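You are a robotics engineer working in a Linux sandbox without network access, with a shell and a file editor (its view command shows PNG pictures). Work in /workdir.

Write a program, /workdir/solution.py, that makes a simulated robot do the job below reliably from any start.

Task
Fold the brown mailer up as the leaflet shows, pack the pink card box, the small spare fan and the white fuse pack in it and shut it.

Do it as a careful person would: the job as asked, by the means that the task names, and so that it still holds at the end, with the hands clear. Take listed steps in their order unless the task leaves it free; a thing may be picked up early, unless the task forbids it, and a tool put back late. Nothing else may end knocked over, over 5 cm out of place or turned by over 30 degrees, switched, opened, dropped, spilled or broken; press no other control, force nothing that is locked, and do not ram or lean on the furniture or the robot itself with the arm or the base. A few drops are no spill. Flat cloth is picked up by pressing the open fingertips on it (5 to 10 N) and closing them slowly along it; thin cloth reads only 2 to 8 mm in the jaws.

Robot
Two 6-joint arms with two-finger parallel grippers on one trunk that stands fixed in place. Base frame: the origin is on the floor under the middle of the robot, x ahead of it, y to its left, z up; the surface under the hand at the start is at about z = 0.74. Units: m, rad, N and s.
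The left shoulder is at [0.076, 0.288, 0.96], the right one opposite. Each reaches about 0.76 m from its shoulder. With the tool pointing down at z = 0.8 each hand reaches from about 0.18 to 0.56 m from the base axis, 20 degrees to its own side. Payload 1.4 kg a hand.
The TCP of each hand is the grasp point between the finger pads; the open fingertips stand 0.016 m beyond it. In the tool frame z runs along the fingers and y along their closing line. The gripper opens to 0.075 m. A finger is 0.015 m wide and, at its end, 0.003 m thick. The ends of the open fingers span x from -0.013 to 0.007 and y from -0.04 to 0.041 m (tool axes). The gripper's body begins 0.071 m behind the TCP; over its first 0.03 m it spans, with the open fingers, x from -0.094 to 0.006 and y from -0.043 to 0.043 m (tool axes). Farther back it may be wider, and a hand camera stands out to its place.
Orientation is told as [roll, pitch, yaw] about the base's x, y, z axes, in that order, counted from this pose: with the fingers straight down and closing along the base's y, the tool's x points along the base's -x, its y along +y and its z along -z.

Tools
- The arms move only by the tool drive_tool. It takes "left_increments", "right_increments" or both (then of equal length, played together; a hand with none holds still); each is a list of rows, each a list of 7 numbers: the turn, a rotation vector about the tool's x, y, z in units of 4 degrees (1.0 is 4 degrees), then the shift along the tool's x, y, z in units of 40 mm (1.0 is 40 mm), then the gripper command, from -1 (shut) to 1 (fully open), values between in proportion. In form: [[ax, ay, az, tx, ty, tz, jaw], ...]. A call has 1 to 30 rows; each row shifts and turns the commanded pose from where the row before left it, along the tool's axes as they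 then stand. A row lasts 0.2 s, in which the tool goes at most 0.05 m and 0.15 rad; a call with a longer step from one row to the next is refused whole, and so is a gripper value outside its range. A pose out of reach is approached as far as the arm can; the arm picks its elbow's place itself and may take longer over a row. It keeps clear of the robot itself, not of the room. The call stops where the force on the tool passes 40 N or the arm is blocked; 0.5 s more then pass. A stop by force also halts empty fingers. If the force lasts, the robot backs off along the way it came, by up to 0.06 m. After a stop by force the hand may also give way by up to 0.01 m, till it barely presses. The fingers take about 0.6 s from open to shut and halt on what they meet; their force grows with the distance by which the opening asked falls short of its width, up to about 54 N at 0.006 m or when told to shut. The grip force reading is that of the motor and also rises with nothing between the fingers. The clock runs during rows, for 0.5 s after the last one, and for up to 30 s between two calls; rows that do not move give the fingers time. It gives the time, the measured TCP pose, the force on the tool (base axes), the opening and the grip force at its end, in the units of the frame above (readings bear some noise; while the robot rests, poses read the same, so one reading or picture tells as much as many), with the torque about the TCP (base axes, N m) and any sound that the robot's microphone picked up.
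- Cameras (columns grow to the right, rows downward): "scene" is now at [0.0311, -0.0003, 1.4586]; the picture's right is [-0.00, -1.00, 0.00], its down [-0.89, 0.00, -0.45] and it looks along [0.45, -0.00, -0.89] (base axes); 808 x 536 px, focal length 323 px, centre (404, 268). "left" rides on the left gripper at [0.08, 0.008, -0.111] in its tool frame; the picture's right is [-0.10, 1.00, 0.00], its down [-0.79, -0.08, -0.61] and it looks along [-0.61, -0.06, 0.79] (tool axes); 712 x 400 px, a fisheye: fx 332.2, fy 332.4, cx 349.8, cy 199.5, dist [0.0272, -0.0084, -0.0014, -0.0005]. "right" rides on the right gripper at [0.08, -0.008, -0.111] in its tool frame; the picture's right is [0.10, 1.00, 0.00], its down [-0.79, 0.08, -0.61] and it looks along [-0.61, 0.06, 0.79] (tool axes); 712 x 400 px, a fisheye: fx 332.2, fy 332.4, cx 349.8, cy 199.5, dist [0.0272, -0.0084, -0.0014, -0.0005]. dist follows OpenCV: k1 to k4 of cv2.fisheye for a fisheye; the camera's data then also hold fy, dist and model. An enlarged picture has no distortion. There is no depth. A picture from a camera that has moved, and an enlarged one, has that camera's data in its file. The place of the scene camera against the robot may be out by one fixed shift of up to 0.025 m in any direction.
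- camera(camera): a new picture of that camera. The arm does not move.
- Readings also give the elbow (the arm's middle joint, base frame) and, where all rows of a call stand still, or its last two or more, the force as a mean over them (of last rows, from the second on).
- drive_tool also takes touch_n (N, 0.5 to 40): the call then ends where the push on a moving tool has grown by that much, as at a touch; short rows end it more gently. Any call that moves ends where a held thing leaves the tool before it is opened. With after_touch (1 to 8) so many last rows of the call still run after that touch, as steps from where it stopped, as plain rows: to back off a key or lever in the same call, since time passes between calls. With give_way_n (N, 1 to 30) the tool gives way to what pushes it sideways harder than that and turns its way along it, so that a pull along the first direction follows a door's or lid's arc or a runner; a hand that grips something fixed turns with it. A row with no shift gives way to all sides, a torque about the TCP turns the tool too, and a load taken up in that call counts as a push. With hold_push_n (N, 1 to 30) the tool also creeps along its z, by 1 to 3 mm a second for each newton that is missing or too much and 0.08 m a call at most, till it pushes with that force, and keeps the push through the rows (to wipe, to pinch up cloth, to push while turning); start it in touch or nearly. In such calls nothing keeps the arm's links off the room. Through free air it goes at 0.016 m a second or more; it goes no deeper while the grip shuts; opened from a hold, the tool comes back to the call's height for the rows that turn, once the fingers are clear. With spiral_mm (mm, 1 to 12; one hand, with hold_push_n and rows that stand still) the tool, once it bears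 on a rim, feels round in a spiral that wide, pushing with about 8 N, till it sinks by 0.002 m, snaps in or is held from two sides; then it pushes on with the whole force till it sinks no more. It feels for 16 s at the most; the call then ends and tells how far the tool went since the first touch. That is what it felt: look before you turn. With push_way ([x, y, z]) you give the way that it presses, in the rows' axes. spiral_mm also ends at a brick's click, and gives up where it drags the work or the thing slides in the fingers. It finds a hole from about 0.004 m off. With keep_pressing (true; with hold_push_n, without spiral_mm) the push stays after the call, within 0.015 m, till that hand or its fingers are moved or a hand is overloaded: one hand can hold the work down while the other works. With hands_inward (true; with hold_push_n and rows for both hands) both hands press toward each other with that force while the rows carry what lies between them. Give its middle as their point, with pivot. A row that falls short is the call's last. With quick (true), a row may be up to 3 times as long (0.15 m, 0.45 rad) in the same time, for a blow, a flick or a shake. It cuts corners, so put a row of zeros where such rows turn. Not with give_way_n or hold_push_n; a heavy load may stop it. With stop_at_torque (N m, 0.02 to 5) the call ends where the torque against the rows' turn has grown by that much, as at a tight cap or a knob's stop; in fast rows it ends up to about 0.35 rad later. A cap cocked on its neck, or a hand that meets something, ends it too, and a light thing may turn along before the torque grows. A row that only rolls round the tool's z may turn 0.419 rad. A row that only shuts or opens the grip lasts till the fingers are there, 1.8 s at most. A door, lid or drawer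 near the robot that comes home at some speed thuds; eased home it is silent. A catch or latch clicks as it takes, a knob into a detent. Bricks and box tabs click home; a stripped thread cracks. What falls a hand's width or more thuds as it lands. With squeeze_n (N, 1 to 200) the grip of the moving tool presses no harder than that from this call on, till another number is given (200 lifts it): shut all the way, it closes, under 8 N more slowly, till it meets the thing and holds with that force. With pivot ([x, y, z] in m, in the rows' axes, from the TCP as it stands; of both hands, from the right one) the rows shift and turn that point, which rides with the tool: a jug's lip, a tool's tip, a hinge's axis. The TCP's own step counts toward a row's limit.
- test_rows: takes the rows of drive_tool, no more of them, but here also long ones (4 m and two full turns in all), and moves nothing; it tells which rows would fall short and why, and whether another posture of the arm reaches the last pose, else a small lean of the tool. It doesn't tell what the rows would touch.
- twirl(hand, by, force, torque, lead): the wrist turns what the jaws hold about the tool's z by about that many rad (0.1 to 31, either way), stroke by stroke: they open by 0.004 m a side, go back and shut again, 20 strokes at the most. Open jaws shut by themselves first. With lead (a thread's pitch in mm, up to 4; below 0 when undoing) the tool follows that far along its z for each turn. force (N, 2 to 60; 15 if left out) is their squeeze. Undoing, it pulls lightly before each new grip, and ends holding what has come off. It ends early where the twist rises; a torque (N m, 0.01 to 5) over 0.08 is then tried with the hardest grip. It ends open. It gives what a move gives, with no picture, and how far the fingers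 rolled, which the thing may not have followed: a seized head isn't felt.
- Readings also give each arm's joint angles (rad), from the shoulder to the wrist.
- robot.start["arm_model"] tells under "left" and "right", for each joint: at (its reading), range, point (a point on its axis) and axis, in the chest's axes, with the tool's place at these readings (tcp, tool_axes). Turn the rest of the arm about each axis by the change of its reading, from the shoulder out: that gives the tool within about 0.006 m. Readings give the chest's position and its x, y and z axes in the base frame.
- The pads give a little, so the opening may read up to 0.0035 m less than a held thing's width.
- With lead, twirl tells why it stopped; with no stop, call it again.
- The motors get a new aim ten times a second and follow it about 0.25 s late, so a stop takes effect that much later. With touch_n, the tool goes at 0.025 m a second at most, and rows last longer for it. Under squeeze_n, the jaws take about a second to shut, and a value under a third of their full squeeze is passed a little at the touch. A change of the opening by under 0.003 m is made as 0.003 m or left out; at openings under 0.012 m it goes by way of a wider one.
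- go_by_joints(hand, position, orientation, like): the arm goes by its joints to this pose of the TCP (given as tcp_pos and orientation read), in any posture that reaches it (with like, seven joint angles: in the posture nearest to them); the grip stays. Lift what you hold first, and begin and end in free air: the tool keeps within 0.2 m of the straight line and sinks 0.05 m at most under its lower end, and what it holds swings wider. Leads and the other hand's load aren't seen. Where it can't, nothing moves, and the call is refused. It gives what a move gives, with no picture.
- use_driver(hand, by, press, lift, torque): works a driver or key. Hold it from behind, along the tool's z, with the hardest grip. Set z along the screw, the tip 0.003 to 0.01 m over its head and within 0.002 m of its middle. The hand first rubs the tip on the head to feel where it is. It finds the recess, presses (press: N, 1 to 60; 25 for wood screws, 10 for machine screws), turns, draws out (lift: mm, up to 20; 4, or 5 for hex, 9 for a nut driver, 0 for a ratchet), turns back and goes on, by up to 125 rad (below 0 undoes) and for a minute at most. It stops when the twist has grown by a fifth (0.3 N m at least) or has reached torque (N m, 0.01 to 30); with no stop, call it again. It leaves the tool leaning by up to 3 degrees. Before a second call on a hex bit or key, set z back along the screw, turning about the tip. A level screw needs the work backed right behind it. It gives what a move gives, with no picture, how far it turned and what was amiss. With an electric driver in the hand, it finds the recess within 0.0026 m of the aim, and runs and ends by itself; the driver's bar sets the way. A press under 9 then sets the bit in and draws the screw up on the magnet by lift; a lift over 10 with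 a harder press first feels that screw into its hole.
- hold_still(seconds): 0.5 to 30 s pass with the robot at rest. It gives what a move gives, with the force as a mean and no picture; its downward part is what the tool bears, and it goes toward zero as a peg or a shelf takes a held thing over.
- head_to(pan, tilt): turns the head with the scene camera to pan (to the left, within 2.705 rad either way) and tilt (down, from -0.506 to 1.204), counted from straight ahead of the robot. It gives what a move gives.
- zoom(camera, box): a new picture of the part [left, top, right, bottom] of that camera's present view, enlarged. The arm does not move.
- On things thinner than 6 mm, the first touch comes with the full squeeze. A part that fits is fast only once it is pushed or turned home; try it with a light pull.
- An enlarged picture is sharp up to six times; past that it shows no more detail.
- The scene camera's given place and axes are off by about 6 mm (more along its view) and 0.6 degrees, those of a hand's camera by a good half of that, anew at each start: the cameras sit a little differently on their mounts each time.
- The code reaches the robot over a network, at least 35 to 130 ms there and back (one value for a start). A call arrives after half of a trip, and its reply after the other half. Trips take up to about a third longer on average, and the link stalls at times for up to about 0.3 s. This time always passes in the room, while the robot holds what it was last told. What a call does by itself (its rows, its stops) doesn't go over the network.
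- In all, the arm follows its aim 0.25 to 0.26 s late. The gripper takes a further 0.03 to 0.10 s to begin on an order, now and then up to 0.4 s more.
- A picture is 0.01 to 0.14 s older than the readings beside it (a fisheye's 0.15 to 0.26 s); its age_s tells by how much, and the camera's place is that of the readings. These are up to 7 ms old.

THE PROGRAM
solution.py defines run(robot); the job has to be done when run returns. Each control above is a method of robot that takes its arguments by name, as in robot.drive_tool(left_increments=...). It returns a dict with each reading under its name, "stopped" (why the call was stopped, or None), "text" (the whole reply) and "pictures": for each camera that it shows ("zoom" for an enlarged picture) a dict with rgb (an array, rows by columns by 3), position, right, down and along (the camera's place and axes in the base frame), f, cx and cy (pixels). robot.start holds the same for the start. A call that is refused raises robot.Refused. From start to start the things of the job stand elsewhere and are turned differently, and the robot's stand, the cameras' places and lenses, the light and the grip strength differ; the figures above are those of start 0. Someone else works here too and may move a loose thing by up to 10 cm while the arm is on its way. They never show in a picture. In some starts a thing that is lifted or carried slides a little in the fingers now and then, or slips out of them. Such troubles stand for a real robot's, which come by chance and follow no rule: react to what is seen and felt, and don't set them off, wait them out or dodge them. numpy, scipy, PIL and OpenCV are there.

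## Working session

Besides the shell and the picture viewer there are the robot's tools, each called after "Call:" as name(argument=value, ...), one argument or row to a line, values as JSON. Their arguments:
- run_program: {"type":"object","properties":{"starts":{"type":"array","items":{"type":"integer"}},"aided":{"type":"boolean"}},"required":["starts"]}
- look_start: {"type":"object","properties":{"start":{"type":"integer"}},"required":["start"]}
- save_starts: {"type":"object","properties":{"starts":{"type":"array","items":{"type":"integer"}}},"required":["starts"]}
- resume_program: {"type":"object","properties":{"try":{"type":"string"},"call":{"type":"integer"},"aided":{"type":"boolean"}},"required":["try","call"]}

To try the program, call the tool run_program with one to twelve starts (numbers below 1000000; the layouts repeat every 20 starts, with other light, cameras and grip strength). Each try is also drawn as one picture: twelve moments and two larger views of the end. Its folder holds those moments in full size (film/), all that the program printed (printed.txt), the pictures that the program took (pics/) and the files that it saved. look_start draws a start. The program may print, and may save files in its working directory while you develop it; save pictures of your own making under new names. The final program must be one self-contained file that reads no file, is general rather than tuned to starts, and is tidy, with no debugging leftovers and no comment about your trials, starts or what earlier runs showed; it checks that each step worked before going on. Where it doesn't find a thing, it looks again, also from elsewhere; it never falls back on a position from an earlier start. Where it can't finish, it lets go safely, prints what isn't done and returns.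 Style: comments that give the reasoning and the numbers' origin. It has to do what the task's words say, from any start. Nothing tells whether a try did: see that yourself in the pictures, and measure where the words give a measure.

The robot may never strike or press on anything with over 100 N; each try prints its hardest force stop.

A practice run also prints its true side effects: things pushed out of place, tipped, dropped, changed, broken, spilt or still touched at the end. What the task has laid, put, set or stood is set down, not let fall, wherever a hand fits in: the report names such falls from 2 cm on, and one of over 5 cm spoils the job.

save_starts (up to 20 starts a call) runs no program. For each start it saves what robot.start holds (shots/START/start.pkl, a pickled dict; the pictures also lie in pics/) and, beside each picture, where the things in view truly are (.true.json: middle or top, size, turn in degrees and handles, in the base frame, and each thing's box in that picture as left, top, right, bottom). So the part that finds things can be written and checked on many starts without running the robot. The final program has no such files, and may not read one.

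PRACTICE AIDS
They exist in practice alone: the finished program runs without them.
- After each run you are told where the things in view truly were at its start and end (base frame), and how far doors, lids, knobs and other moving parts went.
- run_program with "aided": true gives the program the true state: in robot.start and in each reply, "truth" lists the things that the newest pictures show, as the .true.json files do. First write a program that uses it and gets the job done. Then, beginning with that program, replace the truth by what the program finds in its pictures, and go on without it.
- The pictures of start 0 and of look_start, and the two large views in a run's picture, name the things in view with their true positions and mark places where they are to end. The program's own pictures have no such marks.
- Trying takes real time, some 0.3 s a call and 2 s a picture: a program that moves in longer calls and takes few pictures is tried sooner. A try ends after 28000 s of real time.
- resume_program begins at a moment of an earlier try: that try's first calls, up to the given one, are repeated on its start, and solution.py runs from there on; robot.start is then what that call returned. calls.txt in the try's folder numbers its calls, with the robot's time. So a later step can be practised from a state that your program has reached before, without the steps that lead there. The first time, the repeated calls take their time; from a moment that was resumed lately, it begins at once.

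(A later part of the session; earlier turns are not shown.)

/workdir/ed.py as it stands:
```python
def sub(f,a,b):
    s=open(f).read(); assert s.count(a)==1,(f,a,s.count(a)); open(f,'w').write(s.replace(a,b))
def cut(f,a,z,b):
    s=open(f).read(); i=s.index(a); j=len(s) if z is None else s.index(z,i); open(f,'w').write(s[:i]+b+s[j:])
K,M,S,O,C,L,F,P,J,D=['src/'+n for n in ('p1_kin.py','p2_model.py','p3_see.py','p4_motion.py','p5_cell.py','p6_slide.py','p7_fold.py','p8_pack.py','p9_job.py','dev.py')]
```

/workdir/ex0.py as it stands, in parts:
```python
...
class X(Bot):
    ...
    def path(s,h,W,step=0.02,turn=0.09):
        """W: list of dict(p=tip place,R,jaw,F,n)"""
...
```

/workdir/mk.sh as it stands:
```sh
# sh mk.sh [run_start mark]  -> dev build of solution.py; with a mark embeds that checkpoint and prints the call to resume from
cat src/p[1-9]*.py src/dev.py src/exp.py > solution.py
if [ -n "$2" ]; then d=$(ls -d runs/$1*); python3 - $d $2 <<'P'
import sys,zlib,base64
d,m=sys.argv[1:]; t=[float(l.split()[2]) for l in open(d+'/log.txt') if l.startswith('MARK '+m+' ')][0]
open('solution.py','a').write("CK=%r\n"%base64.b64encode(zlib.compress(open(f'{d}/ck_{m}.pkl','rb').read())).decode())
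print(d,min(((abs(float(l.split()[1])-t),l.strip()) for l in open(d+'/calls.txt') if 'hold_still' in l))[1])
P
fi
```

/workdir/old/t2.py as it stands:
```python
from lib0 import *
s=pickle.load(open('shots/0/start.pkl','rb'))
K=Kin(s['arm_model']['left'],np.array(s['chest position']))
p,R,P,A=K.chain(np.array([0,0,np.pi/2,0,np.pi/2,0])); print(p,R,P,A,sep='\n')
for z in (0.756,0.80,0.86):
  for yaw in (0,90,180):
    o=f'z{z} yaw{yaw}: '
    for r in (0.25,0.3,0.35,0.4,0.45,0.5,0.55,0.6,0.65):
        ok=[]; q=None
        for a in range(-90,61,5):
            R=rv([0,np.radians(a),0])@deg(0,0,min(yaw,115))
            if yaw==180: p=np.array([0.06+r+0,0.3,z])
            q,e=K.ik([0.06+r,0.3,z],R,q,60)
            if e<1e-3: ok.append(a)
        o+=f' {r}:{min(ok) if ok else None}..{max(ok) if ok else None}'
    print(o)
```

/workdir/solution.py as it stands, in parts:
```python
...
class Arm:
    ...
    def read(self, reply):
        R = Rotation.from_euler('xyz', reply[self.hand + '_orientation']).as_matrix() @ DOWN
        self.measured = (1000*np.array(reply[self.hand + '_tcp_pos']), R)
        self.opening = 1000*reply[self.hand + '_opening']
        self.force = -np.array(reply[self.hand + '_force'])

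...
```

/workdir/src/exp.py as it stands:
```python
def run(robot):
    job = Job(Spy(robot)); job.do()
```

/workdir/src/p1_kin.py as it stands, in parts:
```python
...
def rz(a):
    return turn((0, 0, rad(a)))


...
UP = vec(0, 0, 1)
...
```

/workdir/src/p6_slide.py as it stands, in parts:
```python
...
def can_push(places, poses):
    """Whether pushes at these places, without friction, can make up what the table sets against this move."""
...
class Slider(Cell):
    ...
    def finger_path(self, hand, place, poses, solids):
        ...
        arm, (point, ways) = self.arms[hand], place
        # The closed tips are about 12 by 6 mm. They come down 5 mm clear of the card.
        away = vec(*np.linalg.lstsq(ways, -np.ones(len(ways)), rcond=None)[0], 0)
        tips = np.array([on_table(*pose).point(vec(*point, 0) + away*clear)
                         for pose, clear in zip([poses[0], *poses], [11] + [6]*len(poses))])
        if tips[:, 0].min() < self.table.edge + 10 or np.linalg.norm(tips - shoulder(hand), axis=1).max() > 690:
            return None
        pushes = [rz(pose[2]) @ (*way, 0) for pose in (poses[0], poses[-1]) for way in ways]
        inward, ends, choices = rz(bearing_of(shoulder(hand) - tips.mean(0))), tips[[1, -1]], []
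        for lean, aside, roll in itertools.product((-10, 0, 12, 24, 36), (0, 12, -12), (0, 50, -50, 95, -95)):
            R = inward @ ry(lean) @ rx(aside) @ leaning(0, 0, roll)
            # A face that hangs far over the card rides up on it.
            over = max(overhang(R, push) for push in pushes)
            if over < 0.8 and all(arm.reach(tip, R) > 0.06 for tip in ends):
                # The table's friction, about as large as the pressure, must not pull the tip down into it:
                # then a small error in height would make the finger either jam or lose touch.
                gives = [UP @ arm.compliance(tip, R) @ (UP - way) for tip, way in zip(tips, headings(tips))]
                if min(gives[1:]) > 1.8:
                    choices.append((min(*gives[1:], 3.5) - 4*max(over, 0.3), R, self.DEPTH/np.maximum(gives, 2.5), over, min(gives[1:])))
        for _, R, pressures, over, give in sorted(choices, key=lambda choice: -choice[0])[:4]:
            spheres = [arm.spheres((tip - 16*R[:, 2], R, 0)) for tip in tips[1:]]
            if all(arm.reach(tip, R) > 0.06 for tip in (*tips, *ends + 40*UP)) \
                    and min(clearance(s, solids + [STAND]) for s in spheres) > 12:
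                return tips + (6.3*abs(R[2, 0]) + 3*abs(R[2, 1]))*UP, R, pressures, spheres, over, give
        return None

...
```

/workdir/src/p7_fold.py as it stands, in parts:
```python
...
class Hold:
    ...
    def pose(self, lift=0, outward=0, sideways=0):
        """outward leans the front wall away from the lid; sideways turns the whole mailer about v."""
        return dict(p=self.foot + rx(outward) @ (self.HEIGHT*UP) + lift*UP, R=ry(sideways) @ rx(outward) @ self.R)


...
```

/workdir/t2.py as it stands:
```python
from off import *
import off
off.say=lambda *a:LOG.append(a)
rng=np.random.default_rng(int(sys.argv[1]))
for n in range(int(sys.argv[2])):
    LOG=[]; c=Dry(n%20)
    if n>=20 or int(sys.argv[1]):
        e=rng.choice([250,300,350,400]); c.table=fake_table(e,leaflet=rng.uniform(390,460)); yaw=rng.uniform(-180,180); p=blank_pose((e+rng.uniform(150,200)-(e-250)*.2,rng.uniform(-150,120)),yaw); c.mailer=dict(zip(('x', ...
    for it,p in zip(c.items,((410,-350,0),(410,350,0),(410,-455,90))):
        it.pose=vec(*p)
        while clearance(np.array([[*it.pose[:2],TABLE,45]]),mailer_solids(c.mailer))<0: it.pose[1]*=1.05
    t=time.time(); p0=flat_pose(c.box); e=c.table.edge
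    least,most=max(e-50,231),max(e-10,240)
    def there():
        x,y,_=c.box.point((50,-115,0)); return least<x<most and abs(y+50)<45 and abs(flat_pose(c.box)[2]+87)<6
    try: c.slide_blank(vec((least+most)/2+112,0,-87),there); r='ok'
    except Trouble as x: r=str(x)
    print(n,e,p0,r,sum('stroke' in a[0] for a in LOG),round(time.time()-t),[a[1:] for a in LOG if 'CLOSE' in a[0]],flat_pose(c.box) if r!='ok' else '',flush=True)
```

```bash
cd /workdir; cat > e_.py <<'E'
from ed import *
sub(L,"tips[[1, -1]], []","tips[[0, -1]], []")
sub(L,"*ends + 40*UP","*ends + 46*UP")
sub(L,"""                if can_push((places[i], places[k]), poses) and path('left', i) and path('right', k) \\
""","""                crossed = any((rz(pose[2]) @ (*places[i][0] - places[k][0], 0))[1] < -30 for pose in poses)
                if not crossed and can_push((places[i], places[k]), poses) and path('left', i) and path('right', k) \\
""")
E
python3 e_.py; (timeout 500 python3 t2.py 0 20 > o1.txt 2>&1 &  timeout 500 python3 t2.py 5 30 > o2.txt 2>&1; wait); cut -c1-120 o1.txt; cut -c1-140 o2.txt
```

```text
0 250 [323.4 -16.2 -93.7] ok 1 2 [] 
1 350 [552.1 -87.7  70.4] ok 3 5 [] 
2 400 [ 495.9 -114.3 -109.4] ok 1 2 [] 
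3 250 [ 373.9   47.8 -145.4] ok 1 2 [] 
4 300 [ 485.6  -53.8 -121. ] ok 1 2 [] 
5 300 [531.3   4.2  63.1] ok 3 6 [] 
6 350 [ 467.  -124.9 -107. ] ok 1 3 [] 
7 300 [471.1 -17.  -84.2] ok 1 2 [] 
8 250 [384.2 -36.6 -80.6] ok 1 2 [] 
9 300 [ 414.5 -111.   -77.2] ok 1 2 [] 
10 250 [425.1 -63.3 -75. ] ok 1 2 [] 
11 250 [ 396.7  -75.9 -105.6] ok 1 2 [] 
12 300 [ 495.  -156.1   31.2] ok 2 4 [] 
13 350 [462.  120.5 -54.2] ok 1 3 [] 
14 300 [473.4  36.  -70.6] ok 1 2 [] 
15 350 [503.3 -23.1 105.2] ok 4 21 [] 
16 350 [ 477.    15.1 -111.6] ok 1 1 [] 
17 300 [ 467.     0.3 -179.9] ok 2 5 [] 
18 350 [443.4 -79.1 -79.5] ok 1 2 [] 
19 300 [425.   44.9 -93.7] ok 1 2 [] 
0 350 [ 500.1 -195.2    5.5] ok 2 4 [] 
1 400 [ 489.6 -187.2  -32.9] ok 1 3 [] 
2 250 [362.  118.9 -95.6] ok 1 2 [] 
3 400 [589.4  16.6 123.9] ok 6 53 [] 
4 350 [514.1  31.1  20. ] ok 3 14 [] 
5 350 [ 577.7 -114.4   64.5] ok 4 12 [] 
6 350 [ 508.4  -90.1 -173.3] ok 2 7 [] 
7 400 [ 506.9 -117.6  -22.8] ok 1 2 [] 
8 300 [ 426.6    6.7 -126.3] ok 1 2 [] 
9 400 [476.2  71.4 -95.2] ok 1 2 [] 
10 350 [421.  107.2 -95. ] ok 1 2 [] 
11 350 [548.  140.5 124.2] ok 3 5 [] 
12 350 [512.7  -6.1  20.2] a place is beyond the reach of the left arm 1 2 [] [444.2 -29.5 -31.2]
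13 300 [ 518.1 -114.2   66.3] ok 3 4 [] 
14 300 [527.9 -69.6  69.2] ok 4 10 [] 
15 350 [ 443.2   86.1 -110.2] ok 1 2 [] 
16 400 [606.   72.1  40.5] ok 3 11 [] 
17 300 [503.6  64.2 111.2] ok 3 4 [] 
18 300 [483.7  52.1  19.2] ok 2 4 [] 
19 400 [485.4 -85.5 -35.2] ok 1 1 [] 
20 300 [484.1 170.2 152.5] ok 2 3 [] 
21 350 [541.6 -14.  116.4] ok 4 16 [] 
22 300 [499.8  20.8 118.4] ok 3 5 [] 
23 250 [ 424.6 -181.2   -3. ] ok 2 3 [] 
24 400 [ 503.3 -206.   -19. ] ok 2 3 [] 
25 400 [516.1  57.5 -57. ] ok 1 2 [] 
26 250 [495.  -88.8  60.1] ok 3 5 [] 
27 300 [434.1   0.8 -36.4] ok 1 2 [] 
28 350 [ 537. -159.   71.] ok 3 6 [] 
29 350 [ 431.7 -123.2 -103.1] ok 1 3 [] 
```

```bash
cd /workdir; sh mk.sh; python3 -c "import ast;ast.parse(open('solution.py').read())"
```

```text
(no output)
```

Call:
run_program(
  starts=[0,2,5,12,15,17],
  aided=true,
)

```text
start 0: the program ran to its end; ended at 496 s after 204 calls; force stops 0; side effects: none; picture: runs/063_start0/film.png
truly, at the start (base frame, m): brown mailer middle [0.323, -0.016, 0.741], turned -94.0 degrees; pink card box middle [0.43, -0.286, 0.748], turned 121.0 degrees; brown mailer inside top [0.327, -0.016, 0.743], turned -94.0 degrees; small spare fan middle [0.427, 0.31, 0.748], turned -158.0 degrees; white fuse pack middle [0.508, -0.228, 0.748], turned 112.0 degrees; brown mailer right inner wall middle [0.311, -0.204, 0.741], turned to -0.0 degrees (shut 90.0, open 0.0); brown mailer left outer wall middle [0.331, 0.104, 0.741], turned to -0.0 degrees (shut 90.0, open 0.0); brown mailer right wall top middle [0.313, -0.171, 0.741], turned to -0.0 degrees (shut 90.0, open 0.0); brown mailer left wall top middle [0.333, 0.138, 0.741], turned to -0.0 degrees (shut 90.0, open 0.0); brown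 mailer left front ear middle [0.249, 0.096, 0.741], turned to -0.0 degrees (shut 90.0, open 0.0); brown mailer left back ear middle [0.412, 0.086, 0.741], turned to 0.0 degrees (shut 90.0, open 0.0); brown mailer right outer wall middle [0.316, -0.136, 0.741], turned to -0.0 degrees (shut 90.0, open 0.0); brown mailer left inner wall middle [0.335, 0.172, 0.741], turned to -0.0 degrees (shut 90.0, open 0.0); brown mailer right back ear middle [0.398, -0.129, 0.741], turned to 0.0 degrees (shut 90.0, open 0.0); brown mailer front wall middle [0.241, -0.011, 0.741], turned to -0.0 degrees (shut 90.0, open 0.0); brown mailer back wall middle [0.406, -0.021, 0.741], turned to -0.0 degrees (shut 90.0, open 0.0)
truly, at the end (base frame, m): brown mailer middle [0.323, -0.016, 0.741], turned -94.0 degrees; pink card box middle [0.403, -0.355, 0.748], turned 180.0 degrees; brown mailer inside top [0.327, -0.016, 0.743], turned -94.0 degrees; small spare fan middle [0.41, 0.349, 0.748], turned 180.0 degrees; white fuse pack middle [0.513, -0.356, 0.748], turned 180.0 degrees; brown mailer right inner wall middle [0.311, -0.204, 0.741], turned to -0.0 degrees (shut 90.0, open 0.0); brown mailer left inner wall middle [0.335, 0.172, 0.741], turned to -0.0 degrees (shut 90.0, open 0.0); brown mailer right wall top middle [0.313, -0.171, 0.741], turned to -0.0 degrees (shut 90.0, open 0.0); brown mailer left wall top middle [0.333, 0.138, 0.741], turned to -0.0 degrees (shut 90.0, open 0.0); brown mailer right outer wall middle [0.316, -0.136, 0.741], turned to -0.0 degrees (shut 90.0, open 0.0); brown mailer right front ear middle [0.235, -0.118, 0.741], turned to -0.0 degrees (shut 90.0, open 0.0); brown mailer left front ear middle [0.249, 0.096, 0.741], turned to -0.0 degrees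 (shut 90.0, open 0.0); brown mailer left outer wall middle [0.331, 0.104, 0.741], turned to -0.0 degrees (shut 90.0, open 0.0)
truly, parts that move: brown mailer right inner wall turns from 90 (shut) to 0 (open) degrees: -0 at the start, -0 to -0 on the way, -0 at the end; brown mailer left outer wall turns from 90 (shut) to 0 (open) degrees: -0 at the start, -0 to -0 on the way, -0 at the end; brown mailer right wall top turns from 90 (shut) to 0 (open) degrees: -0 at the start, -0 to -0 on the way, -0 at the end; brown mailer left wall top turns from 90 (shut) to 0 (open) degrees: -0 at the start, -0 to -0 on the way, -0 at the end; brown mailer left front ear turns from 90 (shut) to 0 (open) degrees: -0 at the start, -0 to -0 on the way, -0 at the end; brown mailer left back ear turns from 90 (shut) to 0 (open) degrees: 0 at the start, 0 to 0 on the way, 0 at the end; brown mailer right outer wall turns from 90 (shut) to 0 (open) degrees: -0 at the start, -0 to -0 on the way, -0 at the end; brown mailer left inner wall turns from 90 (shut) to 0 (open) degrees: -0 at the start, -0 to -0 on the way, -0 at the end
Stopped because an arm came too near the robot itself. Not done: fold the front wall, crease the back wall, fold the back wall, fold the right side, fold the left side, pack the pink card box, pack the small spare fan, pack the white fuse pack, fold the left wing, fold the right wing, bend the tuck, shut the lid

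start 2: the program crashed; ended at 1663 s after 581 calls; force stops 0; side effects: spares box front is still touched; picture: runs/063_start2/film.png
truly, at the start (base frame, m): brown mailer middle [0.496, -0.114, 0.741], turned -109.0 degrees; pink card box middle [0.568, -0.359, 0.748], turned 101.0 degrees; brown mailer inside top [0.5, -0.116, 0.743], turned -109.0 degrees; small spare fan middle [0.45, 0.184, 0.748], turned 99.0 degrees; white fuse pack middle [0.49, -0.401, 0.748], turned -113.0 degrees; brown mailer left front ear middle [0.455, 0.014, 0.741], turned to -0.0 degrees (shut 90.0, open 0.0); brown mailer front wall middle [0.418, -0.087, 0.741], turned to 0.0 degrees (shut 90.0, open 0.0); brown mailer right front ear middle [0.383, -0.189, 0.741], turned to -0.0 degrees (shut 90.0, open 0.0); brown mailer left outer wall middle [0.536, -0.001, 0.741], turned to -0.0 degrees (shut 90.0, open 0.0); brown mailer left wall top middle [0.547, 0.032, 0.741], turned to -0.0 degrees (shut 90.0, open 0.0); brown mailer left inner wall middle [0.558, 0.064, 0.741], turned to -0.0 degrees (shut 90.0, open 0.0); brown mailer right inner wall middle [0.433, -0.292, 0.741], turned to -0.0 degrees (shut 90.0, open 0.0); brown mailer right outer wall middle [0.456, -0.227, 0.741], turned to -0.0 degrees (shut 90.0, open 0.0); brown mailer left back ear middle [0.608, -0.04, 0.741], turned to 0.0 degrees (shut 90.0, open 0.0); brown mailer right wall top middle [0.445, -0.26, 0.741], turned to -0.0 degrees (shut 90.0, open 0.0); brown mailer back wall middle [0.574, -0.142, 0.741], turned to -0.0 degrees (shut 90.0, open 0.0)
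truly, at the end (base frame, m): brown mailer middle [0.474, 0.039, 0.742], turned -100.0 degrees; pink card box middle [0.568, -0.359, 0.748], turned 101.0 degrees; brown mailer inside top [0.478, 0.039, 0.743], turned -100.0 degrees; small spare fan middle [0.446, 0.356, 0.748], turned 91.0 degrees; brown mailer right wall top middle [0.459, -0.045, 0.805], turned to 79.1 degrees (shut 90.0, open 0.0); brown mailer left front ear middle [0.44, 0.154, 0.771], turned to -0.8 degrees (shut 90.0, open 0.0); brown mailer front wall middle [0.422, 0.048, 0.773], turned to 87.6 degrees (shut 90.0, open 0.0); brown mailer right lid wing middle [0.521, -0.07, 0.852], turned to 0.2 degrees (shut 90.0, open 0.0); brown mailer right inner wall middle [0.46, -0.041, 0.775], turned to 100.1 degrees (shut 90.0, open 0.0); brown mailer right outer wall middle [0.459, -0.048, 0.773], turned to 89.6 degrees (shut 90.0, open 0.0); brown mailer right front ear middle [0.43, -0.039, 0.772], turned to 89.5 degrees (shut 90.0, open 0.0); brown mailer right back ear middle [0.487, -0.049, 0.771], turned to 89.5 degrees (shut 90.0, open 0.0); brown mailer left outer wall middle [0.494, 0.158, 0.742], turned to 0.8 degrees (shut 90.0, open 0.0); brown mailer left wall top middle [0.5, 0.192, 0.743], turned to 1.0 degrees (shut 90.0, open 0.0); brown mailer left back ear middle [0.547, 0.135, 0.772], turned to -12.0 degrees (shut 90.0, open 0.0); brown mailer lid middle [0.539, 0.028, 0.852], turned to -18.1 degrees (shut 90.0, open 0.0)
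truly, parts that move: brown mailer left front ear turns from 90 (shut) to 0 (open) degrees: -0 at the start, -6.1 to -0 on the way, -0.8 at the end; brown mailer front wall turns from 90 (shut) to 0 (open) degrees: 0 at the start, 0 to 137.9 on the way, 87.6 at the end; brown mailer right front ear turns from 90 (shut) to 0 (open) degrees: -0 at the start, -6.1 to 161.8 on the way, 89.5 at the end; brown mailer left outer wall turns from 90 (shut) to 0 (open) degrees: -0 at the start, -0 to 2.3 on the way, 0.8 at the end; brown mailer left wall top turns from 90 (shut) to 0 (open) degrees: -0 at the start, -0 to 1.8 on the way, 1 at the end; brown mailer left inner wall turns from 90 (shut) to 0 (open) degrees: -0 at the start, -0 to 1.5 on the way, 1.1 at the end; brown mailer right inner wall turns from 90 (shut) to 0 (open) degrees: -0 at the start, -0 to 110.8 on the way, 100.1 at the end; brown mailer right outer wall turns from 90 (shut) to 0 (open) degrees: -0 at the start, -0 to 90.4 on the way, 89.6 at the end
Traceback (most recent call last):
  File "solution.py", line 1932, in do
    step()
    ~~~~^^
  File "solution.py", line 1904, in <lambda>
    ('fold the right side', lambda: self.fold_side(1)),
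                                    ~~~~~~~~~~~~~~^^^
  File "solution.py", line 1632, in fold_side
    self.press_wall(s)
    ~~~~~~~~~~~~~~~^^^
  File "solution.py", line 1609, in press_wall
    self.move(box, **{hand: [dict(p=offset + (83, 0, 67), F=-force*UP, n=3)]})
    ~~~~~~~~~^^^^^^^^^^^^^^^^^^^^^^^^^^^^^^^^^^^^^^^^^^^^^^^^^^^^^^^^^^^^^^^^^
  File "solution.py", line 786, in move
    self.note(self.robot.go_by_joints(hand=hand, position=reply[hand + '_tcp_pos'],
              ~~~~~~~~~~~~~~~~~~~~~~~^^^^^^^^^^^^^^^^^^^^^^^^^^^^^^^^^^^^^^^^^^^^^^
  File "solution.py", line 1966, in call
    r = s.got(getattr(s.r, n)(**k))
              ~~~~~~~~~~~~~~~^^^^^
Refused: it found no way there; nothing moved

During handling of the above exception, another exception occurred:

Traceback (most recent call last):
  File "solution.py", line 2010, in run
    job = Job(Spy(robot)); job.do()
                           ~~~~~~^^
  File "solution.py", line 1939, in do
    self.let_go()
    ~~~~~~~~~~~^^
  File "solution.py", line 1923, in let_go
    self.release(hand, min(arm.opening + 25, 75) if arm.opening > 0.8 else 0)
    ~~~~~~~~~~~~^^^^^^^^^^^^^^^^^^^^^^^^^^^^^^^^^^^^^^^^^^^^^^^^^^^^^^^^^^^^^
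  File "solution.py", line 1310, in release
    self.move(WORLD, dict(squeeze_n=200), **{hand: [dict(F=NO_FORCE), dict(gap=gap, n=5)]})
    ~~~~~~~~~^^^^^^^^^^^^^^^^^^^^^^^^^^^^^^^^^^^^^^^^^^^^^^^^^^^^^^^^^^^^^^^^^^^^^^^^^^^^^^
  File "solution.py", line 789, in move
    raise Trouble('an arm came too near the robot itself')
<run_path>.Trouble: an arm came too near the robot itself

start 5: the program ran to its end; ended at 1047 s after 356 calls; force stops 0; side effects: none; picture: runs/063_start5/film.png
truly, at the start (base frame, m): brown mailer middle [0.531, 0.004, 0.741], turned 63.0 degrees; pink card box middle [0.449, -0.449, 0.748], turned 75.0 degrees; brown mailer inside top [0.528, 0.006, 0.743], turned 63.0 degrees; small spare fan middle [0.471, 0.259, 0.748], turned -20.0 degrees; white fuse pack middle [0.481, -0.349, 0.748], turned 32.0 degrees; brown mailer tuck flap middle [0.315, 0.113, 0.741], turned to -0.0 degrees (shut 90.0, open 0.0); brown mailer lid middle [0.385, 0.078, 0.741], turned to -0.0 degrees (shut 90.0, open 0.0); brown mailer left lid wing middle [0.34, -0.011, 0.741], turned to 0.0 degrees (shut 90.0, open 0.0); brown mailer right lid wing middle [0.43, 0.167, 0.741], turned to 0.0 degrees (shut 90.0, open 0.0); brown mailer back wall middle [0.457, 0.042, 0.741], turned to -0.0 degrees (shut 90.0, open 0.0); brown mailer left inner wall middle [0.446, -0.164, 0.741], turned to -0.0 degrees (shut 90.0, open 0.0); brown mailer left back ear middle [0.41, -0.055, 0.741], turned to 0.0 degrees (shut 90.0, open 0.0); brown mailer left wall top middle [0.462, -0.134, 0.741], turned to -0.0 degrees (shut 90.0, open 0.0); brown mailer right back ear middle [0.507, 0.137, 0.741], turned to 0.0 degrees (shut 90.0, open 0.0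); brown mailer left outer wall middle [0.477, -0.103, 0.741], turned to -0.0 degrees (shut 90.0, open 0.0); brown mailer left front ear middle [0.556, -0.129, 0.741], turned to -0.0 degrees (shut 90.0, open 0.0)
truly, at the end (base frame, m): brown mailer middle [0.496, -0.024, 0.742], turned 30.0 degrees; pink card box middle [0.449, -0.449, 0.748], turned 75.0 degrees; brown mailer inside top [0.494, -0.021, 0.743], turned 30.0 degrees; small spare fan middle [0.418, 0.354, 0.748], turned -89.0 degrees; white fuse pack middle [0.481, -0.349, 0.748], turned 32.0 degrees; brown mailer tuck flap middle [0.376, 0.186, 0.742], turned to 0.0 degrees (shut 90.0, open 0.0); brown mailer left inner wall middle [0.332, -0.118, 0.742], turned to 0.1 degrees (shut 90.0, open 0.0); brown mailer lid middle [0.414, 0.119, 0.741], turned to 0.0 degrees (shut 90.0, open 0.0); brown mailer left front ear middle [0.443, -0.148, 0.742], turned to 0.0 degrees (shut 90.0, open 0.0); brown mailer left wall top middle [0.361, -0.101, 0.742], turned to -0.1 degrees (shut 90.0, open 0.0)
truly, parts that move: brown mailer tuck flap turns from 90 (shut) to 0 (open) degrees: -0 at the start, -0 to -0 on the way, 0 at the end; brown mailer lid turns from 90 (shut) to 0 (open) degrees: -0 at the start, -0 to -0 on the way, 0 at the end; brown mailer left lid wing turns from 90 (shut) to 0 (open) degrees: 0 at the start, 0 to 0 on the way, 0 at the end; brown mailer right lid wing turns from 90 (shut) to 0 (open) degrees: 0 at the start, 0 to 0 on the way, 0 at the end; brown mailer back wall turns from 90 (shut) to 0 (open) degrees: -0 at the start, -0 to -0 on the way, 0 at the end; brown mailer left inner wall turns from 90 (shut) to 0 (open) degrees: -0 at the start, -0 to 0.1 on the way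, 0.1 at the end; brown mailer left back ear turns from 90 (shut) to 0 (open) degrees: 0 at the start, 0 to 0 on the way, 0 at the end; brown mailer left wall top turns from 90 (shut) to 0 (open) degrees: -0 at the start, -0.1 to 0.1 on the way, -0.1 at the end
Stopped because a place is beyond the reach of the right arm. Not done: fold the front wall, crease the back wall, fold the back wall, fold the right side, fold the left side, pack the pink card box, pack the small spare fan, pack the white fuse pack, fold the left wing, fold the right wing, bend the tuck, shut the lid

start 12: the program ran to its end; ended at 1115 s after 398 calls; force stops 0; side effects: none; picture: runs/063_start12/film.png
truly, at the start (base frame, m): brown mailer middle [0.495, -0.156, 0.741], turned 31.0 degrees; pink card box middle [0.505, -0.424, 0.748], turned 88.0 degrees; brown mailer inside top [0.493, -0.153, 0.743], turned 31.0 degrees; small spare fan middle [0.351, 0.165, 0.748], turned -77.0 degrees; white fuse pack middle [0.404, -0.495, 0.748], turned 62.0 degrees; brown mailer left lid wing middle [0.324, -0.068, 0.741], turned to 0.0 degrees (shut 90.0, open 0.0); brown mailer tuck flap middle [0.369, 0.051, 0.741], turned to -0.0 degrees (shut 90.0, open 0.0); brown mailer lid middle [0.41, -0.016, 0.741], turned to -0.0 degrees (shut 90.0, open 0.0); brown mailer left back ear middle [0.361, -0.142, 0.741], turned to 0.0 degrees (shut 90.0, open 0.0); brown mailer back wall middle [0.452, -0.085, 0.741], turned to -0.0 degrees (shut 90.0, open 0.0); brown mailer left inner wall middle [0.334, -0.254, 0.741], turned to -0.0 degrees (shut 90.0, open 0.0); brown mailer left wall top middle [0.363, -0.237, 0.741], turned to -0.0 degrees (shut 90.0, open 0.0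); brown mailer left front ear middle [0.445, -0.282, 0.741], turned to -0.0 degrees (shut 90.0, open 0.0); brown mailer right lid wing middle [0.495, 0.036, 0.741], turned to 0.0 degrees (shut 90.0, open 0.0); brown mailer left outer wall middle [0.392, -0.218, 0.741], turned to -0.0 degrees (shut 90.0, open 0.0); brown mailer right back ear middle [0.545, -0.031, 0.741], turned to 0.0 degrees (shut 90.0, open 0.0)
truly, at the end (base frame, m): brown mailer middle [0.464, -0.064, 0.741], turned -83.0 degrees; pink card box middle [0.505, -0.424, 0.748], turned 88.0 degrees; brown mailer inside top [0.468, -0.063, 0.743], turned -83.0 degrees; small spare fan middle [0.404, 0.354, 0.748], turned -90.0 degrees; white fuse pack middle [0.404, -0.495, 0.748], turned 62.0 degrees; brown mailer left inner wall middle [0.442, 0.124, 0.743], turned to 0.8 degrees (shut 90.0, open 0.0); brown mailer right front ear middle [0.446, -0.152, 0.772], turned to 89.4 degrees (shut 90.0, open 0.0); brown mailer left wall top middle [0.446, 0.09, 0.742], turned to 0.7 degrees (shut 90.0, open 0.0); brown mailer right wall top middle [0.475, -0.148, 0.805], turned to 83.7 degrees (shut 90.0, open 0.0); brown mailer left front ear middle [0.4, 0.037, 0.772], turned to -0.1 degrees (shut 90.0, open 0.0)
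truly, parts that move: brown mailer left lid wing turns from 90 (shut) to 0 (open) degrees: 0 at the start, 0 to 4.1 on the way, 1.1 at the end; brown mailer tuck flap turns from 90 (shut) to 0 (open) degrees: -0 at the start, -0 to -0 on the way, -0 at the end; brown mailer lid turns from 90 (shut) to 0 (open) degrees: -0 at the start, -51.6 to 3.4 on the way, -19.1 at the end; brown mailer left back ear turns from 90 (shut) to 0 (open) degrees: 0 at the start, -43.7 to 0.2 on the way, -20.2 at the end; brown mailer back wall turns from 90 (shut) to 0 (open) degrees: -0 at the start, -0 to 146.9 on the way, 88.1 at the end; brown mailer left inner wall turns from 90 (shut) to 0 (open) degrees: -0 at the start, -0 to 1.3 on the way, 0.8 at the end; brown mailer left wall top turns from 90 (shut) to 0 (open) degrees: -0 at the start, -0 to 1.4 on the way, 0.7 at the end; brown mailer left front ear turns from 90 (shut) to 0 (open) degrees: -0 at the start, -7.4 to -0 on the way, -0.1 at the end
Stopped because an ear does not stay folded. Not done: fold the left side, pack the pink card box, pack the small spare fan, pack the white fuse pack, fold the left wing, fold the right wing, bend the tuck, shut the lid

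start 15: the program ran to its end; ended at 1897 s after 645 calls; force stops 1, the hardest at 40 N; side effects: none; picture: runs/063_start15/film.png
truly, at the start (base frame, m): brown mailer middle [0.503, -0.023, 0.741], turned 105.0 degrees; pink card box middle [0.444, -0.353, 0.748], turned -113.0 degrees; brown mailer inside top [0.5, -0.024, 0.743], turned 105.0 degrees; small spare fan middle [0.427, 0.279, 0.748], turned 68.0 degrees; white fuse pack middle [0.409, -0.243, 0.748], turned -173.0 degrees; brown mailer right lid wing middle [0.319, 0.03, 0.741], turned to 0.0 degrees (shut 90.0, open 0.0); brown mailer right back ear middle [0.396, 0.059, 0.741], turned to 0.0 degrees (shut 90.0, open 0.0); brown mailer tuck flap middle [0.27, -0.087, 0.741], turned to -0.0 degrees (shut 90.0, open 0.0); brown mailer lid middle [0.345, -0.067, 0.741], turned to -0.0 degrees (shut 90.0, open 0.0); brown mailer back wall middle [0.423, -0.045, 0.741], turned to -0.0 degrees (shut 90.0, open 0.0); brown mailer right outer wall middle [0.472, 0.093, 0.741], turned to -0.0 degrees (shut 90.0, open 0.0); brown mailer right wall top middle [0.463, 0.126, 0.741], turned to -0.0 degrees (shut 90.0, open 0.0); brown mailer right inner wall middle [0.454, 0.159, 0.741], turned to -0.0 degrees (shut 90.0, open 0.0); brown mailer left lid wing middle [0.371, -0.163, 0.741], turned to 0.0 degrees (shut 90.0, open 0.0); brown mailer left back ear middle [0.453, -0.148, 0.741], turned to 0.0 degrees (shut 90.0, open 0.0); brown mailer right front ear middle [0.554, 0.102, 0.741], turned to -0.0 degrees (shut 90.0, open 0.0)
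truly, at the end (base frame, m): brown mailer middle [0.495, 0.021, 0.741], turned -101.0 degrees; pink card box middle [0.444, -0.353, 0.748], turned -113.0 degrees; brown mailer inside top [0.499, 0.02, 0.743], turned -101.0 degrees; small spare fan middle [0.408, 0.355, 0.748], turned 1.0 degrees; white fuse pack middle [0.399, -0.445, 0.748], turned 90.0 degrees; brown mailer left front ear middle [0.46, 0.137, 0.771], turned to 0.0 degrees (shut 90.0, open 0.0); brown mailer left inner wall middle [0.529, 0.207, 0.743], turned to 0.6 degrees (shut 90.0, open 0.0)
truly, parts that move: brown mailer right lid wing turns from 90 (shut) to 0 (open) degrees: 0 at the start, 0 to 8 on the way, 0.6 at the end; brown mailer right back ear turns from 90 (shut) to 0 (open) degrees: 0 at the start, -40.4 to 142.7 on the way, 89.5 at the end; brown mailer tuck flap turns from 90 (shut) to 0 (open) degrees: -0 at the start, -0 to 0.1 on the way, 0.1 at the end; brown mailer lid turns from 90 (shut) to 0 (open) degrees: -0 at the start, -50.9 to 2.7 on the way, -20.3 at the end; brown mailer back wall turns from 90 (shut) to 0 (open) degrees: -0 at the start, -0 to 146.2 on the way, 90.7 at the end; brown mailer right outer wall turns from 90 (shut) to 0 (open) degrees: -0 at the start, -0 to 90.4 on the way, 89.7 at the end; brown mailer right wall top turns from 90 (shut) to 0 (open) degrees: -0 at the start, -0 to 95.8 on the way, 79.1 at the end; brown mailer right inner wall turns from 90 (shut) to 0 (open) degrees: -0 at the start, -0 to 110.3 on the way, 100.1 at the end
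Stopped because stopped in row 28 (right hand): the force on the tool passed its limit at 40 N (the readings are from after the stop) (hand on the other arm). Not done: fold the right side, fold the left side, pack the pink card box, pack the small spare fan, pack the white fuse pack, fold the left wing, fold the right wing, bend the tuck, shut the lid

start 17: the program crashed; ended at 533 s after 222 calls; force stops 0; side effects: none; picture: runs/063_start17/film.png
truly, at the start (base frame, m): brown mailer middle [0.467, 0.0, 0.741], turned -180.0 degrees; pink card box middle [0.389, -0.376, 0.748], turned -175.0 degrees; brown mailer inside top [0.467, -0.004, 0.743], turned -180.0 degrees; small spare fan middle [0.363, 0.191, 0.748], turned 70.0 degrees; white fuse pack middle [0.623, -0.276, 0.748], turned -121.0 degrees; brown mailer right lid wing middle [0.368, -0.164, 0.741], turned to 0.0 degrees (shut 90.0, open 0.0); brown mailer tuck flap middle [0.468, -0.242, 0.741], turned to -0.0 degrees (shut 90.0, open 0.0); brown mailer right back ear middle [0.36, -0.082, 0.741], turned to 0.0 degrees (shut 90.0, open 0.0); brown mailer lid middle [0.468, -0.164, 0.741], turned to -0.0 degrees (shut 90.0, open 0.0); brown mailer right inner wall middle [0.278, 0.0, 0.741], turned to -0.0 degrees (shut 90.0, open 0.0); brown mailer right wall top middle [0.312, 0.0, 0.741], turned to -0.0 degrees (shut 90.0, open 0.0); brown mailer right front ear middle [0.359, 0.082, 0.741], turned to -0.0 degrees (shut 90.0, open 0.0); brown mailer back wall middle [0.467, -0.083, 0.741], turned to -0.0 degrees (shut 90.0, open 0.0); brown mailer right outer wall middle [0.347, 0.0, 0.741], turned to -0.0 degrees (shut 90.0, open 0.0); brown mailer left lid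 wing middle [0.568, -0.163, 0.741], turned to 0.0 degrees (shut 90.0, open 0.0); brown mailer front wall middle [0.467, 0.083, 0.741], turned to 0.0 degrees (shut 90.0, open 0.0)
truly, at the end (base frame, m): brown mailer middle [0.372, -0.006, 0.742], turned -84.0 degrees; pink card box middle [0.389, -0.376, 0.748], turned -175.0 degrees; brown mailer inside top [0.376, -0.006, 0.743], turned -84.0 degrees; small spare fan middle [0.404, 0.351, 0.748], turned 0.0 degrees; white fuse pack middle [0.486, -0.352, 0.748], turned -90.0 degrees; brown mailer right lid wing middle [0.546, -0.089, 0.741], turned to -0.0 degrees (shut 90.0, open 0.0); brown mailer right back ear middle [0.464, -0.105, 0.742], turned to 0.0 degrees (shut 90.0, open 0.0); brown mailer lid middle [0.536, 0.01, 0.741], turned to 0.0 degrees (shut 90.0, open 0.0); brown mailer back wall middle [0.455, 0.002, 0.742], turned to -0.0 degrees (shut 90.0, open 0.0); brown mailer right outer wall middle [0.385, -0.126, 0.742], turned to -0.0 degrees (shut 90.0, open 0.0); brown mailer right wall top middle [0.388, -0.16, 0.742], turned to 0.0 degrees (shut 90.0, open 0.0); brown mailer right inner wall middle [0.391, -0.194, 0.742], turned to -0.0 degrees (shut 90.0, open 0.0); brown mailer tuck flap middle [0.613, 0.018, 0.742], turned to -0.0 degrees (shut 90.0, open 0.0); brown mailer right front ear middle [0.302, -0.122, 0.742], turned to 0.0 degrees (shut 90.0, open 0.0); brown mailer left lid wing middle [0.526, 0.11, 0.741], turned to 0.0 degrees (shut 90.0, open 0.0); brown mailer left back ear middle [0.443, 0.109, 0.742], turned to 0.0 degrees (shut 90.0, open 0.0)
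truly, parts that move: brown mailer right lid wing turns from 90 (shut) to 0 (open) degrees: 0 at the start, 0 to 0 on the way, -0 at the end; brown mailer tuck flap turns from 90 (shut) to 0 (open) degrees: -0 at the start, -0 to -0 on the way, -0 at the end; brown mailer right back ear turns from 90 (shut) to 0 (open) degrees: 0 at the start, 0 to 0.1 on the way, 0 at the end; brown mailer lid turns from 90 (shut) to 0 (open) degrees: -0 at the start, -0 to -0 on the way, 0 at the end; brown mailer right inner wall turns from 90 (shut) to 0 (open) degrees: -0 at the start, -0 to -0 on the way, -0 at the end; brown mailer right wall top turns from 90 (shut) to 0 (open) degrees: -0 at the start, -0 to -0 on the way, 0 at the end; brown mailer right front ear turns from 90 (shut) to 0 (open) degrees: -0 at the start, -0 to -0 on the way, 0 at the end; brown mailer back wall turns from 90 (shut) to 0 (open) degrees: -0 at the start, -0 to -0 on the way, -0 at the end
Traceback (most recent call last):
  File "solution.py", line 1932, in do
    step()
    ~~~~^^
  File "solution.py", line 1387, in fold_front
    self.slide_blank(vec((least + most)/2 + 112, 0, -87), is_there)
    ~~~~~~~~~~~~~~~~^^^^^^^^^^^^^^^^^^^^^^^^^^^^^^^^^^^^^^^^^^^^^^^
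  File "solution.py", line 1219, in slide_blank
    self.stroke(paths, poses)
    ~~~~~~~~~~~^^^^^^^^^^^^^^
  File "solution.py", line 1202, in stroke
    self.move(WORLD, **{hand: [dict(p=self.arms[hand].tip(), F=-pressures[k]*UP, n=3),
    ~~~~~~~~~^^^^^^^^^^^^^^^^^^^^^^^^^^^^^^^^^^^^^^^^^^^^^^^^^^^^^^^^^^^^^^^^^^^^^^^^^
  File "solution.py", line 778, in move
    raise Trouble(f'a place is beyond the reach of the {hand} arm')
<run_path>.Trouble: a place is beyond the reach of the right arm

During handling of the above exception, another exception occurred:

Traceback (most recent call last):
  File "solution.py", line 2010, in run
    job = Job(Spy(robot)); job.do()
                           ~~~~~~^^
  File "solution.py", line 1939, in do
    self.let_go()
    ~~~~~~~~~~~^^
  File "solution.py", line 1923, in let_go
    self.release(hand, min(arm.opening + 25, 75) if arm.opening > 0.8 else 0)
    ~~~~~~~~~~~~^^^^^^^^^^^^^^^^^^^^^^^^^^^^^^^^^^^^^^^^^^^^^^^^^^^^^^^^^^^^^
  File "solution.py", line 1315, in release
    self.park(hand)
    ~~~~~~~~~^^^^^^
  File "solution.py", line 853, in park
    self.travel(hand, WORLD, self.parked(hand))
    ~~~~~~~~~~~^^^^^^^^^^^^^^^^^^^^^^^^^^^^^^^^
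  File "solution.py", line 847, in travel
    self.move(frame, **{hand: self.route(hand, frame, goal)})
                              ~~~~~~~~~~^^^^^^^^^^^^^^^^^^^
  File "solution.py", line 843, in route
    raise Trouble(f'the {hand} arm finds no free way')
<run_path>.Trouble: the right arm finds no free way
```

```bash
cd /workdir; f(){ grep -v -e '   search' -e '   fit' runs/063_start$1/log.txt; }; echo ---0; f 0 | sed -n '/== 2/,$p' | cut -c1-210 | head -14; echo ---17; f 17 | sed -n '/== 2/,$p' | grep -v seen | cut -c1-170 | tail -42
```

```text
---0
== 2 fold the front wall
   seen #50 wrong0 n294 x=324(+0.7~0.1) y=-14(+1.6~0.1) yaw=-93(+0.5~0.0)
353 slid 
   stroke [323.7 -14.4 -93.5] -> [347.8   0.  -87. ] [-195.   -47.4] [101 119] [0.25, 2.63, 0.31, 2.11]
   TIGHT hands,stand,leaflet [525.   8.  54.]
   TIGHT hands,stand,leaflet [288.   8.  89.]
   seen #51 wrong5 n262 x=324(+0.7~0.1) y=-14(+1.6~0.1) yaw=-93(+0.5~0.0)
   TIGHT hands,stand,leaflet [288.   8. 140.]
   NOTE left hand out of reach, approached as far as the arm can: row 5 (row 5: the arm would meet the robot's body; short by 0.005 m and 0.017 rad)
376 TROUBLE an arm came too near the robot itself l[-195,-62,3] g0.0 F[0,0,0] r[120,118,0] g0.0 F[-1,3,-2] 
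['do:1932', 'fold_front:1387', 'slide_blank:1219', 'stroke:1183', 'move:789']
   TIGHT hands,stand,leaflet [288.   5. 142.]
   TIGHT hands,stand,leaflet [293.   1. 142.]
== 2 fold the front wall
---17
      l lag [-2.3 -0.6  2.5] along 1.7 off [0.  0.1 0. ] N 0.5
      r lag [-0.7  1.2  1.9] along 0.4 off [1.5 2.2 0. ] N 1.7
      l lag [-4.6  2.9  0.6] along 5.1 off [-1.6 -0.3  0. ] N 0.5
      r lag [ 0.2 -0.   1.2] along 0.0 off [1.  3.1 0. ] N 1.8
      l lag [-3.7 -4.2  0.5] along -0.1 off [-4.9  1.7  0. ] N 0.5
      r lag [ 1.6 -0.6  1.5] along 0.7 off [1.1 3.1 0. ] N 1.9
      l lag [-0.4 -0.1  0.5] along 0.2 off [-7.4 -1.3  0. ] N 0.6
      r lag [-0.5  2.9  1.4] along -2.6 off [2.2 2.6 0. ] N 2.0
      l lag [-0.2 -0.1  0.7] along 0.1 off [-7.7 -1.4  0. ] N 0.6
      r lag [-3.   4.   1.3] along -4.5 off [1.9 4.6 0. ] N 2.0
      l lag [ 1.9 -1.4  1.5] along -2.2 off [-7.9 -1.4  0. ] N 0.6
      r lag [-0.8  1.5  1.5] along -1.5 off [-0.2  7.4  0. ] N 2.0
      l lag [ 2.1 -0.   1.9] along -1.9 off [-6.6 -2.4  0. ] N 0.7
      r lag [2.4 0.9 1.7] along 1.5 off [-0.8  8.5  0. ] N 2.0
      l lag [ 0.4 -0.5  1.8] along -0.5 off [-5.1 -2.4  0. ] N 0.7
      r lag [ 4.1 -0.8  1.5] along 3.8 off [0.9 9.1 0. ] N 2.0
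      end lags [ 0.4 -1.3  2. ] [-1.2 -1.1  1.7] off by 5 9 9
434 slid x=386 y=27 yaw=-117
   stroke [ 391.2   27.5 -117.7] -> [383.5   0.  -87. ] [-133.2  -53.3] [133.2  53.3] [0.19, 4.45, 0.35, 3.54]
      l lag [2.4 0.6 2.5] along 0.1 off [0. 0. 0.] N 2.0
      r lag [0.6 0.4 1.7] along 0.2 off [0. 0. 0.] N 2.0
      l lag [0.4 0.1 2.3] along 0.0 off [1.7 0.5 0. ] N 0.8
      r lag [-1.3  2.9  1.3] along 2.8 off [0.4 0.3 0. ] N 1.4
      l lag [-5.7 -1.4  2.2] along 5.6 off [1.9 0.5 0. ] N 0.8
      r lag [-0.2 -0.5  1.7] along -0.0 off [-0.5  2.3  0. ] N 1.4
      l lag [1.9 1.9 2.3] along -2.4 off [-2.  -0.5  0. ] N 1.0
      r lag [-5.8  0.6  1.5] along -5.5 off [-0.7  2.   0. ] N 1.4
      l lag [-3.3 -1.5  2.3] along 3.5 off [-0.7  0.9  0. ] N 1.1
      r lag [-0.1  2.5  1.1] along -0.4 off [-4.7  2.4  0. ] N 1.4
      end lags [6.6 4.8 2.2] [ 1.6  0.2 -1.1] off by 23 5 5
488 slid x=359 y=-7 yaw=-90
   stroke [363.3  -6.9 -90.4] -> [383.5  -0.  -87. ] [-101  119] [101 119] [0.13, 3.88, 0.35, 2.32]
      l lag [-1.8 -0.9  2.7] along 0.9 off [0. 0. 0.] N 2.0
      r lag [0.9 2.  2. ] along 1.7 off [0. 0. 0.] N 2.0
      l lag [-2.2 -7.1  2.1] along 6.5 off [-1.3 -0.6  0. ] N 1.3
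      r lag [ 2.2 -5.8  1.6] along -5.4 off [0.6 1.4 0. ] N 2.0
      l lag [ 2.6 -1.7  2.5] along 0.6 off [-2.8 -5.6  0. ] N 1.3
      r lag [-9.  -3.2  1.8] along -8.9 off [ 2.2 -2.7  0. ] N 2.0
      end lags [5.7 5.5 2.6] [-5.7  0.6  1.6] off by 11 3 3
516 TROUBLE a place is beyond the reach of the right arm l[-107,126,-1] g0.0 F[1,7,-3] r[111,128,-1] g0.0 F[-2,6,-2] x=372 yaw=-84
['do:1932', 'fold_front:1387', 'slide_blank:1219', 'stroke:1202', 'move:778']
   CLOSE right -1000 25 0
```

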